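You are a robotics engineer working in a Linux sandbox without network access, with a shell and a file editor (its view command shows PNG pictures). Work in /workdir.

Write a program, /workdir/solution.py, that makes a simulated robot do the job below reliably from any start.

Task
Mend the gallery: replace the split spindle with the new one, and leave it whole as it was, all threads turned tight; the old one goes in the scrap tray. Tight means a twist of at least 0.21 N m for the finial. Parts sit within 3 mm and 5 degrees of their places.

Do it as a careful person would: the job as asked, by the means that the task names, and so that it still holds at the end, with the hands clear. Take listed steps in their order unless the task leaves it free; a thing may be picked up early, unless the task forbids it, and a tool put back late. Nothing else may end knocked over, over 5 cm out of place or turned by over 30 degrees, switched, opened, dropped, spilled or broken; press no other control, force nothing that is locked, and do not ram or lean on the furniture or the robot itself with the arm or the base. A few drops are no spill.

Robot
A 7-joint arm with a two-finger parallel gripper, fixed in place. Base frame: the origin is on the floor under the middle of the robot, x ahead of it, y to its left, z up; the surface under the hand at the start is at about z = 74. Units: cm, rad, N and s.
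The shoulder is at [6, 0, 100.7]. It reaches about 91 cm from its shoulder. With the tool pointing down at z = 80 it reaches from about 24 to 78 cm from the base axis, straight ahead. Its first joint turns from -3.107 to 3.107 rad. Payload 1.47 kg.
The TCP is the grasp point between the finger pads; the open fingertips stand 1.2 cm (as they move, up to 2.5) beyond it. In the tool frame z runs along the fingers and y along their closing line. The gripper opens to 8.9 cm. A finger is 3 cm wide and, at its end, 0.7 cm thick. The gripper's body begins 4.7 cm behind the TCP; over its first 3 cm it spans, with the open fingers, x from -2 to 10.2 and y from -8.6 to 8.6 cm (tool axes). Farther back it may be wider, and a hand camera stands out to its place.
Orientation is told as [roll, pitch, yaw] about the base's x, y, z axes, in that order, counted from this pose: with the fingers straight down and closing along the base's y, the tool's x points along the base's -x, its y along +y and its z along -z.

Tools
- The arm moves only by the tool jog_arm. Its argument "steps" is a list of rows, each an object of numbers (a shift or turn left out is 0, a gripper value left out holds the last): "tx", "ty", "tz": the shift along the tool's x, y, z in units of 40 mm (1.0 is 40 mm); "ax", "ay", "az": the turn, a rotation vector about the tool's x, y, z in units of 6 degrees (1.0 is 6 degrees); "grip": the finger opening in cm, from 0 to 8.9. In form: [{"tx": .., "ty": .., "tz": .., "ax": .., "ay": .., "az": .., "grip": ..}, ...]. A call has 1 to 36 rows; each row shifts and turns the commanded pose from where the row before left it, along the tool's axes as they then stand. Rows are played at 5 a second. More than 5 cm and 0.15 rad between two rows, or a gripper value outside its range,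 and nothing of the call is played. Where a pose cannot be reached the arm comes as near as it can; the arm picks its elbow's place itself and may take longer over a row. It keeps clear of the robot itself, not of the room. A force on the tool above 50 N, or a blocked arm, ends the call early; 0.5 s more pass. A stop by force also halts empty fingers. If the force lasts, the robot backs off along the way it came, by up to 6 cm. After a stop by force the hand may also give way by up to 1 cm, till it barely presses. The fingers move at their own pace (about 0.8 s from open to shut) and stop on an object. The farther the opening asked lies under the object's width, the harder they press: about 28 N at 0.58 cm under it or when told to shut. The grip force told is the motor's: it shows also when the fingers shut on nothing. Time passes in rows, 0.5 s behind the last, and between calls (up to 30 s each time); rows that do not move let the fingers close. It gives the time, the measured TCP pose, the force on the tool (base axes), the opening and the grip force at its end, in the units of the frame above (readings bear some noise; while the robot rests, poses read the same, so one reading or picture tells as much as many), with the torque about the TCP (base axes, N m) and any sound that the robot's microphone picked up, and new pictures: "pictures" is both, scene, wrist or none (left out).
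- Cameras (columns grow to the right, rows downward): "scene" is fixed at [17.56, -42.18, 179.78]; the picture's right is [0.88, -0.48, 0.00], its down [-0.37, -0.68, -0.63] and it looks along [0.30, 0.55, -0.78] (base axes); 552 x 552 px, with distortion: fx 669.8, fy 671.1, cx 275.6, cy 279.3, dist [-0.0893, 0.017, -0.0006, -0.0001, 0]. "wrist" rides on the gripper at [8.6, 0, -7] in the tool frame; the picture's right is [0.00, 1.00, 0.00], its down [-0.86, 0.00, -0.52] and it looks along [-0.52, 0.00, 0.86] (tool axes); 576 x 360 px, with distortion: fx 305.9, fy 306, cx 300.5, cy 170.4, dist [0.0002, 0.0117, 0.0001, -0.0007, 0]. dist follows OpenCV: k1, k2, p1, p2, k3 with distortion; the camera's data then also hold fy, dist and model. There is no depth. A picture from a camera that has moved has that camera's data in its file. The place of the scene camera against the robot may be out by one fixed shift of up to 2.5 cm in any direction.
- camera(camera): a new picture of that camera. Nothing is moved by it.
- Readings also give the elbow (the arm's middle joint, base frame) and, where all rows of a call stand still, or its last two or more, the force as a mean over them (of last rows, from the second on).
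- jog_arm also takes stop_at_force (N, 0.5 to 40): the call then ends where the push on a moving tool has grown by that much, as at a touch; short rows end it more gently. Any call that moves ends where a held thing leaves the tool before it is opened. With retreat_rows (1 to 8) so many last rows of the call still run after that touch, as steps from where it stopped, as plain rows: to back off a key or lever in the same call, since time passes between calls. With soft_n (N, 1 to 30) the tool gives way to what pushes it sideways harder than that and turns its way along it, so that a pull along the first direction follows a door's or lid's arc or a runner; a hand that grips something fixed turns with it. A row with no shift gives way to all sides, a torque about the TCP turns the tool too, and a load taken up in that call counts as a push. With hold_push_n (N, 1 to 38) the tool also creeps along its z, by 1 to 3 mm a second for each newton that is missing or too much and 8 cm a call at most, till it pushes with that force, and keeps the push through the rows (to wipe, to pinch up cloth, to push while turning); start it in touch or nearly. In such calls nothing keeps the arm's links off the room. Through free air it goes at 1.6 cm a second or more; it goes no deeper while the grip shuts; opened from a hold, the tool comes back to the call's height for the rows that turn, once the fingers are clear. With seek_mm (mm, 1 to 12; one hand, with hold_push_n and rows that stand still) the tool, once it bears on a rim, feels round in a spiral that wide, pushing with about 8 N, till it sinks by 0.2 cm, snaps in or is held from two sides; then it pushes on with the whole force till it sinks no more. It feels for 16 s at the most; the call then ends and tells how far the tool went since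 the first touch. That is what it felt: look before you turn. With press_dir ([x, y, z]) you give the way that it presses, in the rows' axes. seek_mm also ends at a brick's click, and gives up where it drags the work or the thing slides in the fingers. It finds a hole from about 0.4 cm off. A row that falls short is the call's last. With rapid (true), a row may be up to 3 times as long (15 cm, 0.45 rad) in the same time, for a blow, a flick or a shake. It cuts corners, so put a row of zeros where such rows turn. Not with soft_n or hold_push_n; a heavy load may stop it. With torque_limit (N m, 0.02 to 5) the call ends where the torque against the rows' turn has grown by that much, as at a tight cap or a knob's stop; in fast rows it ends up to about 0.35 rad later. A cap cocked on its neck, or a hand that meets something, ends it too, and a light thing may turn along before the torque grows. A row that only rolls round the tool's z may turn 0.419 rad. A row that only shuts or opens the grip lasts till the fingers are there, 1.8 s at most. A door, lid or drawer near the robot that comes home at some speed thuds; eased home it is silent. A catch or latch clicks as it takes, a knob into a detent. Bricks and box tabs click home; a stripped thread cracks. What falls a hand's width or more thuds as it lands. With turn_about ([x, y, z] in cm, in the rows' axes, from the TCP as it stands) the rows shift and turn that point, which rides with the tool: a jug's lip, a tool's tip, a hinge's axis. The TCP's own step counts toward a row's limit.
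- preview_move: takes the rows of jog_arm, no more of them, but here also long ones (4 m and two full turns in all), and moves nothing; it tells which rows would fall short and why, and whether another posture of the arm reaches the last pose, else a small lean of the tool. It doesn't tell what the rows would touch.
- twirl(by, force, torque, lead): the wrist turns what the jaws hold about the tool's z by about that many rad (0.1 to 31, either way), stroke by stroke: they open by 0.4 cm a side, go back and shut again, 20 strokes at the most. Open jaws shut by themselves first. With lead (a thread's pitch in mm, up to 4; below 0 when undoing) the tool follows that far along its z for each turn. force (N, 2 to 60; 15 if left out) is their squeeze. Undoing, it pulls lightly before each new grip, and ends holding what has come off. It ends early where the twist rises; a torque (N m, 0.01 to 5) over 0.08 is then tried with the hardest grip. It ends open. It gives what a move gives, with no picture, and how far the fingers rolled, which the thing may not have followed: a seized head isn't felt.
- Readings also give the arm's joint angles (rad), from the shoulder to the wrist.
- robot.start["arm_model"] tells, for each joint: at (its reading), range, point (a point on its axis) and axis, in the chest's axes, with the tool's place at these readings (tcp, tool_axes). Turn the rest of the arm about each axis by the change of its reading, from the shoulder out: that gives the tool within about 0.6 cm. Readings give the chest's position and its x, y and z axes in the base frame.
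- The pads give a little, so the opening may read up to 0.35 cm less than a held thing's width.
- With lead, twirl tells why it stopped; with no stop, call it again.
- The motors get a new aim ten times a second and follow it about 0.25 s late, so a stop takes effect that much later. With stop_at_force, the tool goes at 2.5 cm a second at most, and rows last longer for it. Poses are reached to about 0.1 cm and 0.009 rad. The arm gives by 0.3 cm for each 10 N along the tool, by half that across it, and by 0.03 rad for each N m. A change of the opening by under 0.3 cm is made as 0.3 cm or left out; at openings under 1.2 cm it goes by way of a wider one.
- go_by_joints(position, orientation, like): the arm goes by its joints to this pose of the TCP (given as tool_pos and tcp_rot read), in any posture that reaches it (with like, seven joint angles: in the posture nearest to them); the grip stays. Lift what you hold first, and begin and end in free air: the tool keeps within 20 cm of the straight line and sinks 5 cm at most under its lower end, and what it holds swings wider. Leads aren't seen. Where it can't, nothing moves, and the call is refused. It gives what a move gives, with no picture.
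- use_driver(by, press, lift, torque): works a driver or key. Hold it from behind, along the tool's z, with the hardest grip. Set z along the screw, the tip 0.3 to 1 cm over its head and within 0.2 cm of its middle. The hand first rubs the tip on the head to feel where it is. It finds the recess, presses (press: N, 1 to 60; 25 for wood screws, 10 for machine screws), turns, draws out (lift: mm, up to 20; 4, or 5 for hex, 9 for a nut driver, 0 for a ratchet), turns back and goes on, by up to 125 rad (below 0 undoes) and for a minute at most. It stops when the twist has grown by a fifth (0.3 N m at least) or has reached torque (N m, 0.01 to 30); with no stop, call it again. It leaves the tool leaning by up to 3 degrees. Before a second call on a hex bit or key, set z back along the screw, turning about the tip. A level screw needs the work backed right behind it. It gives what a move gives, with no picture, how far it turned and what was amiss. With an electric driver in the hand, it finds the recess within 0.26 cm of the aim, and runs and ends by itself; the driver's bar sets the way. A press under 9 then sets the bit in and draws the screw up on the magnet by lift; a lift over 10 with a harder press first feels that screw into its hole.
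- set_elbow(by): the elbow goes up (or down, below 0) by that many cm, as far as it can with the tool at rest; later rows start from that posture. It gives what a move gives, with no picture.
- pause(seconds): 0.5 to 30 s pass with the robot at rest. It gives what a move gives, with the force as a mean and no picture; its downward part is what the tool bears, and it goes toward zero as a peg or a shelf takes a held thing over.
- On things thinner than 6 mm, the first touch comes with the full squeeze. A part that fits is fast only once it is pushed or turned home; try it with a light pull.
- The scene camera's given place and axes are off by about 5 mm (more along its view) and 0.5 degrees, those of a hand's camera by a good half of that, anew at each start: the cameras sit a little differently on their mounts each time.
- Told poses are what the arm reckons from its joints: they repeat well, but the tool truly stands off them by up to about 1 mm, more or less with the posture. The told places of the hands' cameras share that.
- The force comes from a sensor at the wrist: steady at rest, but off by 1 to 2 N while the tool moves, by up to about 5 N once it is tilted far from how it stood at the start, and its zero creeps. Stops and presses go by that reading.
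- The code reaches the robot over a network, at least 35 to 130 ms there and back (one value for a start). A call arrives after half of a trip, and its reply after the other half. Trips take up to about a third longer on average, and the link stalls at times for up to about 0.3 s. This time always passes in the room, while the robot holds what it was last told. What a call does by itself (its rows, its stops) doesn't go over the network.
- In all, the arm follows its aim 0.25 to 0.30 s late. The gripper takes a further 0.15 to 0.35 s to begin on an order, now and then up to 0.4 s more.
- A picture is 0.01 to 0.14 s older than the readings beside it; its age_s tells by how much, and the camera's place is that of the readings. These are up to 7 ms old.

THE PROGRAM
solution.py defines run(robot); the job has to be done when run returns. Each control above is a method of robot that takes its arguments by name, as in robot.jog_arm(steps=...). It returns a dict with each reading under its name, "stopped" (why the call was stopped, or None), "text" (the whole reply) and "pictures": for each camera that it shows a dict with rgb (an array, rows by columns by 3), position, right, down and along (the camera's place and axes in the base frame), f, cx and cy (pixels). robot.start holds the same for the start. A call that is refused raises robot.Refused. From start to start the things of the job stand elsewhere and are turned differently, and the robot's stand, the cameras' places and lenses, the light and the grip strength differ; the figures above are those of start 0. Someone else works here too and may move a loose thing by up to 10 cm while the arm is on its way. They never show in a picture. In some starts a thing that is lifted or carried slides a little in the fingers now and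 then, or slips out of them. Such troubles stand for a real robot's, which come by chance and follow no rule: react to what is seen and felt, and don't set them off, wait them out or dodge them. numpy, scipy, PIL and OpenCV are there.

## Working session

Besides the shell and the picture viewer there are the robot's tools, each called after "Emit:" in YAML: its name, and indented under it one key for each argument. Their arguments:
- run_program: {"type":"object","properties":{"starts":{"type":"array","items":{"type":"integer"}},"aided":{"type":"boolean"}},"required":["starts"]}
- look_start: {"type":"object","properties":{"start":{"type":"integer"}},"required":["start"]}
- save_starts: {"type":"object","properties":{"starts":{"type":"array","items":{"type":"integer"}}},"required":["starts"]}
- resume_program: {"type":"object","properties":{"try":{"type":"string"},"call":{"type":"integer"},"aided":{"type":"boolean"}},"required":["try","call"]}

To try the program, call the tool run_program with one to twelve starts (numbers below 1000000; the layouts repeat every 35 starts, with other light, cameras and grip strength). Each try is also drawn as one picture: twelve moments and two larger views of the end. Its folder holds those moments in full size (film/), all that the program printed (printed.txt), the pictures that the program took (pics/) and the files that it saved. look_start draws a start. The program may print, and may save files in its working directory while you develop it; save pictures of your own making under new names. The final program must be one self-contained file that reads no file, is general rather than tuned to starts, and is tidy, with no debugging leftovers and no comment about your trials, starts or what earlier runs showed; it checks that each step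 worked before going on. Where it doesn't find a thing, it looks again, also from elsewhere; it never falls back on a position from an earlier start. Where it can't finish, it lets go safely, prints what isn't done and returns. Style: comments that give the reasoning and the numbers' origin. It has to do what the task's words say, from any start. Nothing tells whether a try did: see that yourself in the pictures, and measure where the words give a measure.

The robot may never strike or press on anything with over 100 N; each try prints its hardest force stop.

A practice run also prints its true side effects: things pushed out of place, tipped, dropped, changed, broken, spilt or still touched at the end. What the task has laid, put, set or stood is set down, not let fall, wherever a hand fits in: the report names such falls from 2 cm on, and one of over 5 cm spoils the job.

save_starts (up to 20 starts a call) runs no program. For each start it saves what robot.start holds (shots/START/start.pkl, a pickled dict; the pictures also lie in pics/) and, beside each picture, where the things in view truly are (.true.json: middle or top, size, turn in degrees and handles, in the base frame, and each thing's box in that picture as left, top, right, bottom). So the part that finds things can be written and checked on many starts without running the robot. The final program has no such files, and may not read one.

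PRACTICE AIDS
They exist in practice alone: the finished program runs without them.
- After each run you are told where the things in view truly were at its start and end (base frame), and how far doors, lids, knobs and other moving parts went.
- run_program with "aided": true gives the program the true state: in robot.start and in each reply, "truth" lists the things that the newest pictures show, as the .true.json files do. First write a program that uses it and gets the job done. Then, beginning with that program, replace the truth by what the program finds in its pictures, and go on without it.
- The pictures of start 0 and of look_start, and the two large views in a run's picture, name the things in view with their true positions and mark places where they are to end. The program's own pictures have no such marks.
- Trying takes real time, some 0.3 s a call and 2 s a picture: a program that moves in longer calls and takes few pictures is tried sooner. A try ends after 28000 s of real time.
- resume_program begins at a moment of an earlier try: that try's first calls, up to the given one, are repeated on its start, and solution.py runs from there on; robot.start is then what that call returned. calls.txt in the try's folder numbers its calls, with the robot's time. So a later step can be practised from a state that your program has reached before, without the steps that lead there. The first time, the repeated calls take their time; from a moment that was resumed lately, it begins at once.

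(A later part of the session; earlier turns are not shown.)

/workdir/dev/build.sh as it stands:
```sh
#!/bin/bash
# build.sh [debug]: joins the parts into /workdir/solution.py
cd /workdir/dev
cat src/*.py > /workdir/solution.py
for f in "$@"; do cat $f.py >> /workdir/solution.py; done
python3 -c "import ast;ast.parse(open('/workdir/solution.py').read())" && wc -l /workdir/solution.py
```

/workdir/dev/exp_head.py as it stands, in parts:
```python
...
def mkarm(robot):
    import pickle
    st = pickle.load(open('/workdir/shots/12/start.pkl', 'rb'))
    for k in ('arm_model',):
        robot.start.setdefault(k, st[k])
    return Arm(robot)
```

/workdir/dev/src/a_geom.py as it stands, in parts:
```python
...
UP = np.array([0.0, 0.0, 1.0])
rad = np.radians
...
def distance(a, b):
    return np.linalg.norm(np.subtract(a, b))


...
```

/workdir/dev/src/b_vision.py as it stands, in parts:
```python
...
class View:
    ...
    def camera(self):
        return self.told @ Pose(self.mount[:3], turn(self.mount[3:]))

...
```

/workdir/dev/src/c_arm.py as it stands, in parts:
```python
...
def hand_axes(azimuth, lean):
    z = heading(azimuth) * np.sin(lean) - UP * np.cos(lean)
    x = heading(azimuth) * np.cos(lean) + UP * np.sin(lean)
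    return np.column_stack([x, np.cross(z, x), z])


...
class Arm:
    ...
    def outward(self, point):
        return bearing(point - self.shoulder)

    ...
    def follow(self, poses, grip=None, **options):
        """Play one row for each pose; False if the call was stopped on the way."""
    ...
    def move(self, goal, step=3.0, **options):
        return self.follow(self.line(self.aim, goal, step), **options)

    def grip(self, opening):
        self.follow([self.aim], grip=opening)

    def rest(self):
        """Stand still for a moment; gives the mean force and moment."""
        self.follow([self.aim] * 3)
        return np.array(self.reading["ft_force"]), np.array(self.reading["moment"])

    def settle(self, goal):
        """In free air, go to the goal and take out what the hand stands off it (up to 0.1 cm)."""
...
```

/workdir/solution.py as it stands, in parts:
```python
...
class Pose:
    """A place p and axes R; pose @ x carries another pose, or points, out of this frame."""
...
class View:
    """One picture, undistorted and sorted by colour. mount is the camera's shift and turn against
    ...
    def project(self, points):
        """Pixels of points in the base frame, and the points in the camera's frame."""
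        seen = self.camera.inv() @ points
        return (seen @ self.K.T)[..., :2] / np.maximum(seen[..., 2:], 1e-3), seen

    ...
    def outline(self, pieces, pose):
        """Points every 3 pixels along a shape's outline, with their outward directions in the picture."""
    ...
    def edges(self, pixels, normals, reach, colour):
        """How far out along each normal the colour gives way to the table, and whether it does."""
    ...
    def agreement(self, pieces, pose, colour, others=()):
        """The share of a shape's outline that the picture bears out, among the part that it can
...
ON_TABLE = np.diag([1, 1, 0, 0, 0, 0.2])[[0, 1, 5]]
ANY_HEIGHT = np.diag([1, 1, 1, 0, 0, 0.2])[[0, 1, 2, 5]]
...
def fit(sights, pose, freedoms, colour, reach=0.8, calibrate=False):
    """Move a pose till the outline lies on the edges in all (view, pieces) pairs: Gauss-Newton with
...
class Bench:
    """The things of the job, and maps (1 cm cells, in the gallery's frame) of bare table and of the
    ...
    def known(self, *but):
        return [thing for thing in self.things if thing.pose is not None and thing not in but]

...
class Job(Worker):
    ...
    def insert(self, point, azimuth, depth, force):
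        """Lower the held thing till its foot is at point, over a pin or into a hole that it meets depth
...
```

View /tmp/m.png

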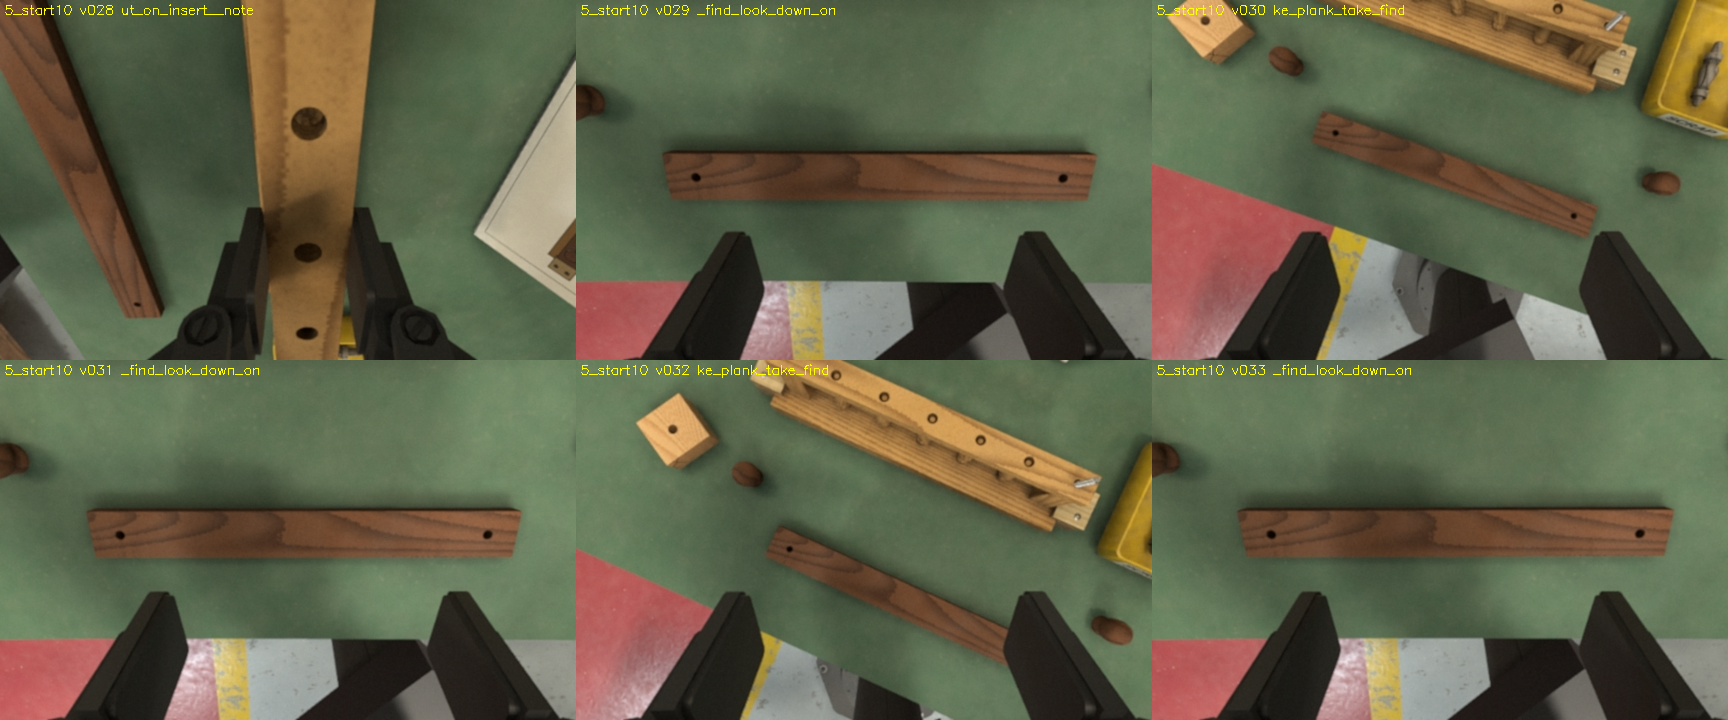

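```bash
cd /workdir/dev; ./build.sh; cat > off.py <<'E'
import sys, pickle, glob
sys.path.insert(0, '/workdir')
from solution import *
np.set_printoptions(precision=2, suppress=True, linewidth=200)
def load(f):
    if '*' in f: f = sorted(glob.glob(f))[0]
    d = pickle.load(open(f, 'rb')); b = Bench()
    for t, (n, p) in zip(b.things, d['things']):
        t.pose = p and Pose(*p)
    b.gallery = b.base.pose
    return d, View(d['pic'], d['mount'].copy()), b
def rgb_of(d, v):
    return cv2.undistort(np.asarray(d['pic']['rgb'], np.uint8), v.K, np.array(d['pic'].get('dist', [0] * 5), float))[..., ::-1].copy()
def overlay(d, v, pieces, pose, colour, S=2, im=None):
    if im is None: im = cv2.resize(rgb_of(d, v), None, fx=S, fy=S, interpolation=cv2.INTER_CUBIC)
    pts, nrm = v.outline(pieces, pose); px = v.project(pts)[0]
    off, found = v.edges(px, nrm, 3, colour)
    for p, o, f in zip(px, off, found):
        cv2.circle(im, tuple(np.round((p + 0.5) * S - 0.5).astype(int)), 1, (0, 255, 0) if f and abs(o) < 1.3 else (0, 255, 255) if f else (0, 0, 255), -1)
    return im
E
python3 - <<'E'
import sys; sys.path.insert(0,'/workdir/dev')
from off import *
d,v,b=load('/workdir/runs/015_start10/v031*')
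t=b.capping
pose=fit([(v,t.pieces)],t.pose,ON_TABLE,t.colour)
print(pose.p, v.agreement(t.pieces,pose,t.colour,b.known(t)), d['mount'])
pts,nrm=v.outline(t.pieces,pose); px=v.project(pts)[0]; off,found=v.edges(px,nrm,3,t.colour)
for name,m in (('top',nrm[:,1]<-.7),('bot',nrm[:,1]>.7),('l',nrm[:,0]<-.7),('r',nrm[:,0]>.7)): print(name,found[m].mean(),np.median(off[m]))
p2=fit([(v,t.pieces)],t.pose,ANY_HEIGHT,t.colour); print(p2.p, v.agreement(t.pieces,p2,t.colour))
cv2.imwrite('/tmp/m.png',overlay(d,v,t.pieces,pose,t.colour))
E
```

```text
1143 /workdir/solution.py
[ 35.27 -14.06  74.07] 0.6444444444444445 [-0.28 -0.05  0.55  0.    0.    0.  ]
top 1.0 -1.1441568407401075
bot 1.0 -1.271863766090908
l 0.9375 -1.1854905146142825
r 1.0 -0.6737681358358554
[ 35.23 -14.    73.82] 0.7904761904761904
```

View /tmp/m.png

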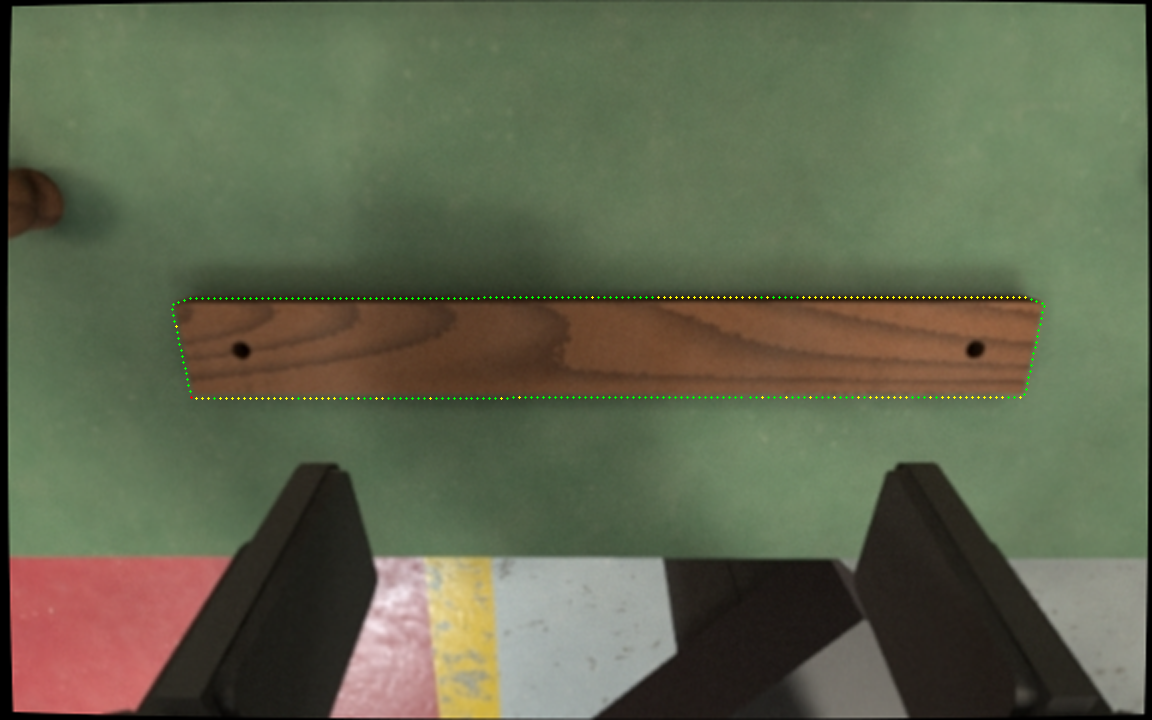

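```bash
cd /workdir/dev; cat > exp1.py <<'E'
def run(robot):
    arm = mkarm(robot)
    ball = np.array([63.0, 6.0, 86.3]); az0 = arm.outward(ball)
    robot.camera(camera='wrist')
    def yaw():
        return min([t for t in arm.reading['truth'] if t['name'] == 'finial'], key=lambda t: distance(t['centre'], arm.pose.p))['yaw']
    def H(a, lean, b, x):
        R = hand_axes(a, rad(lean)); return Pose(ball - R @ (x, 0, b), R)
    def swing(a, e, step, c):
        n = int(np.ceil(abs(e - a) / step))
        arm.follow([H(x, *c) for x in np.linspace(a, e, n + 1)[1:]])
    def goto(a, c):
        arm.grip(3.8); arm.aim = arm.pose; arm.move(H(a, *c) + 0.6 * UP); arm.settle(H(a, *c))
    c = (0, 0.1, 0); a = az0; goto(a, c); z = arm.rest()[1][2]; arm.grip(0); out = []
    for k in range(70):
        a += 0.02; arm.follow([H(a, *c)]); out.append(f"{100*(arm.reading['moment'][2]-z):.0f}@{yaw():.0f}")
    print(' '.join(out))
    def loosen():
        for k in range(8):
            y = yaw()
            if y > -60: break
            c = (0, 0.0, 0); goto(az0 + 0.1 * k, c); arm.grip(0); swing(az0 + 0.1 * k, az0 + 0.1 * k + rad(-45 - y), 0.2, c)
        return k, yaw()
    for c in ((0, 1.0, 0), (0, 0.1, 0), (0, 1.0, -0.9), (0, 1.0, 0.9), (24, 0.55, 0), (24, 0.6, -1.0)):
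        ys = [loosen()]
        goto(az0 + 0.6, c); arm.grip(0); swing(az0 + 0.6, az0 - 0.8, 0.12, c); ys.append(yaw())
        for k in range(7):
            a = az0 + 0.3 - rad(5) * k
            goto(a, c); arm.grip(0); g = arm.gap; swing(a, a - 0.3, 0.06, c)
            ys.append((round((np.degrees(a) - yaw()) % 30), g, yaw()))
        print(c, ys)
    arm.grip(4)
E
./build.sh exp_head exp1
```

```text
1186 /workdir/solution.py
```

Emit:
resume_program:
  try: "015_start12"
  call: 27
  aided: true

```text
start 12: the program ran to its end; ended at 705 s after 561 calls; force stops 0; side effects: none; picture: runs/020_start12/film.png
truly, at the start (base frame, cm): spindle middle [63.0, 31.0, 78.5], turned -90.0 degrees; spindle middle [63.0, 26.0, 78.5], turned -90.0 degrees; spindle middle [63.0, 21.0, 78.5], turned -90.0 degrees; spindle middle [61.7, 52.0, 78.7], turned -96.0 degrees; spindle middle [63.0, 11.0, 78.5], turned -90.0 degrees; top rail middle [63.0, 21.0, 82.0], turned -90.0 degrees; capping middle [63.0, 21.0, 83.2], turned -90.0 degrees; finial middle [63.0, 36.0, 85.7], turned -90.0 degrees; finial middle [63.0, 6.0, 85.7], turned -90.0 degrees; split spindle middle [63.0, 16.0, 78.5], turned -90.0 degrees; scrap tray top [67.0, -9.0, 74.4], turned -90.0 degrees
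truly, at the end (base frame, cm): spindle middle [63.0, 31.0, 78.5], turned -90.0 degrees; spindle middle [63.0, 26.0, 78.5], turned -90.0 degrees; spindle middle [63.0, 21.0, 78.5], turned -90.0 degrees; spindle middle [63.0, 11.0, 78.5], turned -90.0 degrees; top rail middle [63.0, 21.0, 82.0], turned -90.0 degrees; capping middle [63.0, 21.0, 83.2], turned -90.0 degrees; finial middle [63.0, 6.0, 85.7], turned -100.0 degrees; split spindle middle [63.0, 16.0, 78.5], turned -90.0 degrees; scrap tray top [67.0, -9.0, 74.4], turned -90.0 degrees; scrap tray middle [67.0, -9.0, 75.7], turned -90.0 degrees; leaflet middle [97.8, 21.5, 87.3], turned -103.0 degrees
-14@-90 -8@-90 -10@-90 -14@-90 -13@-90 -18@-90 -19@-89 -18@-88 -17@-86 -5@-86 -14@-84 -13@-83 -12@-82 2@-81 -2@-80 -11@-79 0@-78 -7@-76 -7@-75 3@-74 1@-73 -5@-72 2@-71 -4@-70 -2@-69 -2@-67 -5@-66 -4@-65 -3@-64 -4@-63 -3@-62 -4@-60 -4@-59 -3@-58 -4@-57 -4@-56 -4@-54 -4@-53 -3@-52 -4@-51 -5@-50 -5@-49 -4@-48 -4@-47 -3@-46 -4@-44 -3@-43 -5@-42 -4@-41 -4@-40 -5@-39 -4@-38 -5@-36 -4@-35 -4@-34 -4@-33 -4@-32 -3@-30 -4@-29 -3@-28 -4@-27 -4@-26 -4@-25 -4@-24 -4@-23 -5@-21 -5@-20 -5@-19 -5@-18 -4@-17
(0, 1.0, 0) [(0, -17.0), -91.0, (28, 2.75, -95.0), (26, 2.75, -98.0), (23, 2.75, -100.0), (18, 2.73, -100.0), (13, 2.67, -100.0), (8, 2.73, -100.0), (3, 2.75, -100.0)]
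(0, 0.1, 0) [(1, -46.0), -100.0, (3, 2.73, -100.0), (28, 2.73, -100.0), (23, 2.73, -100.0), (18, 2.73, -100.0), (13, 2.67, -100.0), (9, 2.73, -101.0), (4, 2.73, -101.0)]
(0, 1.0, -0.9) [(1, -45.0), -100.0, (3, 2.73, -100.0), (28, 2.75, -100.0), (23, 2.75, -100.0), (18, 2.73, -100.0), (13, 2.67, -100.0), (8, 2.73, -100.0), (3, 2.75, -100.0)]
(0, 1.0, 0.9) [(1, -46.0), -100.0, (3, 2.73, -100.0), (28, 2.75, -100.0), (23, 2.75, -100.0), (18, 2.73, -100.0), (13, 2.67, -100.0), (9, 2.73, -101.0), (4, 2.75, -101.0)]
(24, 0.55, 0) [(1, -45.0), -101.0, (4, 2.73, -101.0), (0, 2.73, -102.0), (25, 2.75, -102.0), (20, 2.73, -102.0), (15, 2.67, -102.0), (10, 2.73, -102.0), (5, 2.73, -102.0)]
(24, 0.6, -1.0) [(2, -45.0), -100.0, (3, 2.73, -100.0), (28, 2.75, -100.0), (23, 2.75, -100.0), (18, 2.73, -100.0), (13, 2.67, -100.0), (8, 2.73, -100.0), (3, 2.75, -100.0)]
```

```bash
cd /workdir/dev; sed -i 's/ball = np.array(\[63.0, 6.0, 86.3\])/ball = np.array([48.0, 16.0, 86.3])/' exp1.py; ./build.sh exp_head exp1; grep -m1 -B1 "NOTE gripped" /workdir/runs/015_start3/log.txt | cut -c1-100
```

```text
1186 /workdir/solution.py
  #28 jog_arm 1  46.500 [48.01, 15.94, 87.35] F [0.2, 0.2, 0.1] M [-0.02, 0.08, -0.07] gap 2.750 21.
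NOTE gripped ([48.0, 16.0, 85.7], -90.0, 0)
```

Emit:
resume_program:
  try: "015_start3"
  call: 27
  aided: true

```text
start 3: the program ran to its end; ended at 662 s after 543 calls; force stops 0; side effects: none; picture: runs/021_start3/film.png
truly, at the start (base frame, cm): spindle middle [48.0, 41.0, 78.5], turned -90.0 degrees; spindle middle [48.0, 36.0, 78.5], turned -90.0 degrees; spindle middle [48.0, 31.0, 78.5], turned -90.0 degrees; spindle middle [40.6, 55.4, 78.7], turned -54.0 degrees; spindle middle [48.0, 21.0, 78.5], turned -90.0 degrees; top rail middle [48.0, 31.0, 82.0], turned -90.0 degrees; capping middle [48.0, 31.0, 83.2], turned -90.0 degrees; finial middle [48.0, 46.0, 85.7], turned -90.0 degrees; finial middle [48.0, 16.0, 85.7], turned -90.0 degrees; split spindle middle [48.0, 26.0, 78.5], turned -90.0 degrees; scrap tray top [52.0, 1.0, 74.4], turned -90.0 degrees; scrap tray middle [52.0, 1.0, 75.7], turned -90.0 degrees
truly, at the end (base frame, cm): spindle middle [48.0, 41.0, 78.5], turned -90.0 degrees; spindle middle [48.0, 36.0, 78.5], turned -90.0 degrees; spindle middle [48.0, 31.0, 78.5], turned -90.0 degrees; spindle middle [40.6, 55.4, 78.7], turned -54.0 degrees; spindle middle [48.0, 21.0, 78.5], turned -90.0 degrees; top rail middle [48.0, 31.0, 82.0], turned -90.0 degrees; capping middle [48.0, 31.0, 83.2], turned -90.0 degrees; finial middle [48.0, 46.0, 85.7], turned -90.0 degrees; finial middle [48.0, 16.0, 85.7], turned -99.0 degrees; split spindle middle [48.0, 26.0, 78.5], turned -90.0 degrees; scrap tray top [52.0, 1.0, 74.4], turned -90.0 degrees; scrap tray middle [52.0, 1.0, 75.7], turned -90.0 degrees; leaflet middle [73.6, 43.3, 87.3], turned -95.0 degrees; spindle block middle [40.6,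 55.4, 75.2], turned -49.0 degrees
-5@-89 1@-88 -16@-87 -7@-86 -9@-85 -13@-83 5@-82 -7@-81 -10@-80 -10@-79 -9@-78 -7@-77 1@-75 -5@-74 -4@-73 6@-72 -3@-71 2@-70 1@-68 -3@-67 -3@-66 -2@-65 -2@-64 -2@-63 -2@-61 -3@-61 -3@-59 -3@-58 -2@-57 -3@-56 -3@-55 -3@-53 -3@-52 -3@-51 -3@-50 -2@-49 -2@-48 -3@-47 -2@-46 -2@-44 -2@-43 -2@-42 -2@-41 -2@-40 -2@-39 -3@-38 -2@-36 -3@-35 -3@-34 -2@-33 -3@-32 -2@-30 -3@-29 -3@-28 -2@-27 -3@-26 -3@-25 -3@-24 -3@-22 -3@-21 -2@-20 -2@-19 -3@-18 -3@-17 -2@-16 -2@-14 -2@-13 -2@-12 -2@-11 -3@-10
(0, 1.0, 0) [(0, -10.0), -89.0, (16, 2.69, -98.0), (11, 2.72, -98.0), (6, 2.72, -98.0), (1, 2.75, -98.0), (26, 2.75, -98.0), (21, 2.75, -98.0), (16, 2.72, -98.0)]
(0, 0.1, 0) [(1, -59.0), -98.0, (16, 2.72, -98.0), (11, 2.69, -98.0), (6, 2.69, -98.0), (2, 2.72, -99.0), (27, 2.72, -99.0), (22, 2.72, -99.0), (17, 2.72, -99.0)]
(0, 1.0, -0.9) [(1, -59.0), -98.0, (16, 2.75, -98.0), (11, 2.72, -98.0), (6, 2.72, -98.0), (1, 2.75, -98.0), (26, 2.75, -98.0), (22, 2.75, -99.0), (17, 2.72, -99.0)]
(0, 1.0, 0.9) [(1, -57.0), -98.0, (16, 2.75, -98.0), (11, 2.72, -98.0), (6, 2.72, -98.0), (1, 2.75, -98.0), (26, 2.75, -98.0), (21, 2.75, -98.0), (16, 2.72, -98.0)]
(24, 0.55, 0) [(1, -59.0), -98.0, (17, 2.72, -99.0), (12, 2.72, -99.0), (7, 2.69, -99.0), (2, 2.72, -99.0), (27, 2.75, -99.0), (22, 2.75, -99.0), (17, 2.72, -99.0)]
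(24, 0.6, -1.0) [(1, -55.0), -98.0, (16, 2.72, -98.0), (11, 2.72, -98.0), (6, 2.69, -98.0), (1, 2.72, -98.0), (26, 2.75, -98.0), (22, 2.75, -99.0), (17, 2.72, -99.0)]
```

```bash
cd /workdir/runs; for s in 1 3 4 8 12 7 10; do echo "== $s"; awk '/^> /{st=$2" "$3} /^  #/{last=$0} /^HAND/{split(last,w," "); print st" | "w[1],w[2],w[3]" | "$4,$5,$6,$7,$8,$9,$10,$11,$12,$13,$14}' 015_start$s/log.txt | awk '{k=$1" "$2; if (!($0 ~ /^take/ && 0)) print}' | cut -c1-120 | grep -v "^tighten" | head -24; done 2>&1 | python3 -c "
import sys,re
for l in sys.stdin:
    m=re.findall(r'-?\d+\.\d*',l.split('off')[-1]) if 'off' in l else None
    if l.startswith('==') or not l.startswith('take'): print(l.rstrip())"
```

```text
== 1
park 142 | #143 jog_arm 17 | capping off [ 0.09 -0.07 0.34] tilt 0 0
spot spindle | #206 jog_arm 3 | new spindle off [-0.09 -0.04 0.09] tilt 0 0
spot top | #236 jog_arm 3 | top rail off [ 0.08 -0.06 0.11] tilt 0 0
insert 240 | #241 jog_arm 12 | top rail off [ 0.11 -0.02 0.58] tilt 0 0
insert 240 | #286 jog_arm 8 | top rail off [ 0.04 -0.02 0.49] tilt 6 0
insert 240 | #308 jog_arm 23 | top rail off [ 0.26 -0.06 0.49] tilt 1 1
insert 240 | #330 jog_arm 24 | top rail off [ 0.26 -0.05 0.53] tilt 7 0
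insert 240 | #338 jog_arm 23 | top rail off [ 0.19 -0.03 0.4 ] tilt 4 0
insert 240 | #339 jog_arm 18 | top rail off [ 0.2 -0.08 0.47] tilt 7 0
park 343 | #345 jog_arm 18 | top rail off [ 0.17 -0.04 0.39] tilt 0 1
spot top | #362 jog_arm 3 | top rail off [ 0.12 -0.06 0.1 ] tilt 0 0
spot capping | #389 jog_arm 3 | capping off [ 0.05 -0.06 0.09] tilt 0 0
spot finial | #419 jog_arm 3 | finial off [-0.06 -0.06 0.06] tilt 0 0
spot finial | #570 jog_arm 3 | finial off [-0.09 -0.03 0.07] tilt 0 0
== 3
lift 182 | #186 jog_arm 20 | split spindle off [-0.1 -0.01 0.1 ] tilt 57 60
spot spindle | #207 jog_arm 3 | new spindle off [0.05 0.01 0.03] tilt 0 0
spot top | #237 jog_arm 3 | top rail off [ 0.02 -0.04 0.03] tilt 0 0
spot capping | #267 jog_arm 3 | capping off [ 0.03 -0. 0.03] tilt 0 0
spot finial | #296 jog_arm 3 | finial off [-0.04 0. -0.01] tilt 0 0
spot finial | #440 jog_arm 3 | finial off [ 0.02 -0.05 -0.02] tilt 0 1
insert 444 | #445 jog_arm 25 | finial off [ 0.04 -0.04 -0.31] tilt 0 0
insert 444 | #455 jog_arm 1 | finial off [-0.03 0.13 -0.55] tilt 0 0
== 4
lift 182 | #186 jog_arm 20 | split spindle off [-0.27 0.07 0.09] tilt 56 60
spot spindle | #207 jog_arm 3 | new spindle off [-0.04 0.13 0.04] tilt 0 0
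spot top | #237 jog_arm 3 | top rail off [-0. 0.01 0.04] tilt 0 0
spot capping | #267 jog_arm 3 | capping off [0.02 0.04 0.04] tilt 0 0
spot finial | #297 jog_arm 3 | finial off [-0.09 0.03 -0.01] tilt 0 0
spot finial | #448 jog_arm 3 | finial off [-0.1 0.07 0.02] tilt 0 0
== 8
spot spindle | #204 jog_arm 3 | new spindle off [-0.1 -0. 0.06] tilt 0 0
spot top | #234 jog_arm 3 | top rail off [ 0.04 -0.02 0.08] tilt 0 0
spot capping | #264 jog_arm 3 | capping off [0.04 0.03 0.06] tilt 0 0
spot finial | #294 jog_arm 3 | finial off [-0.08 0. -0.01] tilt 0 0
spot finial | #438 jog_arm 3 | finial off [-0.05 -0.05 0.05] tilt 0 0
insert 442 | #460 jog_arm 1 | finial off [-0.11 -0.06 0.36] tilt 0 0
== 12
park 70 | #71 jog_arm 31 | finial off [-0.09 0.05 -0.3 ] tilt 0 0
spot spindle | #207 jog_arm 3 | new spindle off [0.06 0.02 0.01] tilt 0 0
spot top | #251 jog_arm 3 | top rail off [-0.04 -0.02 0.01] tilt 0 0
spot capping | #281 jog_arm 3 | capping off [-0.03 -0.01 0.01] tilt 0 0
spot finial | #311 jog_arm 3 | finial off [ 0.11 0.06 -0.04] tilt 0 0
spot finial | #455 jog_arm 3 | finial off [ 0.06 -0.03 -0.03] tilt 0 0
== 7
spot spindle | #255 jog_arm 3 | new spindle off [-0.13 0.01 0.08] tilt 0 0
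spot top | #285 jog_arm 3 | top rail off [ 0.02 -0.01 0.14] tilt 0 0
spot capping | #315 jog_arm 3 | capping off [-0.01 0.05 0.14] tilt 0 0
spot finial | #345 jog_arm 3 | finial off [-0.13 0. 0.1 ] tilt 0 0
spot finial | #496 jog_arm 3 | finial off [-0.16 -0.02 0.04] tilt 0 0
== 10
spot spindle | #204 jog_arm 3 | new spindle off [ 0.01 -0.01 0.06] tilt 1 0
spot top | #234 jog_arm 3 | top rail off [0.07 0.02 0.07] tilt 0 0
```

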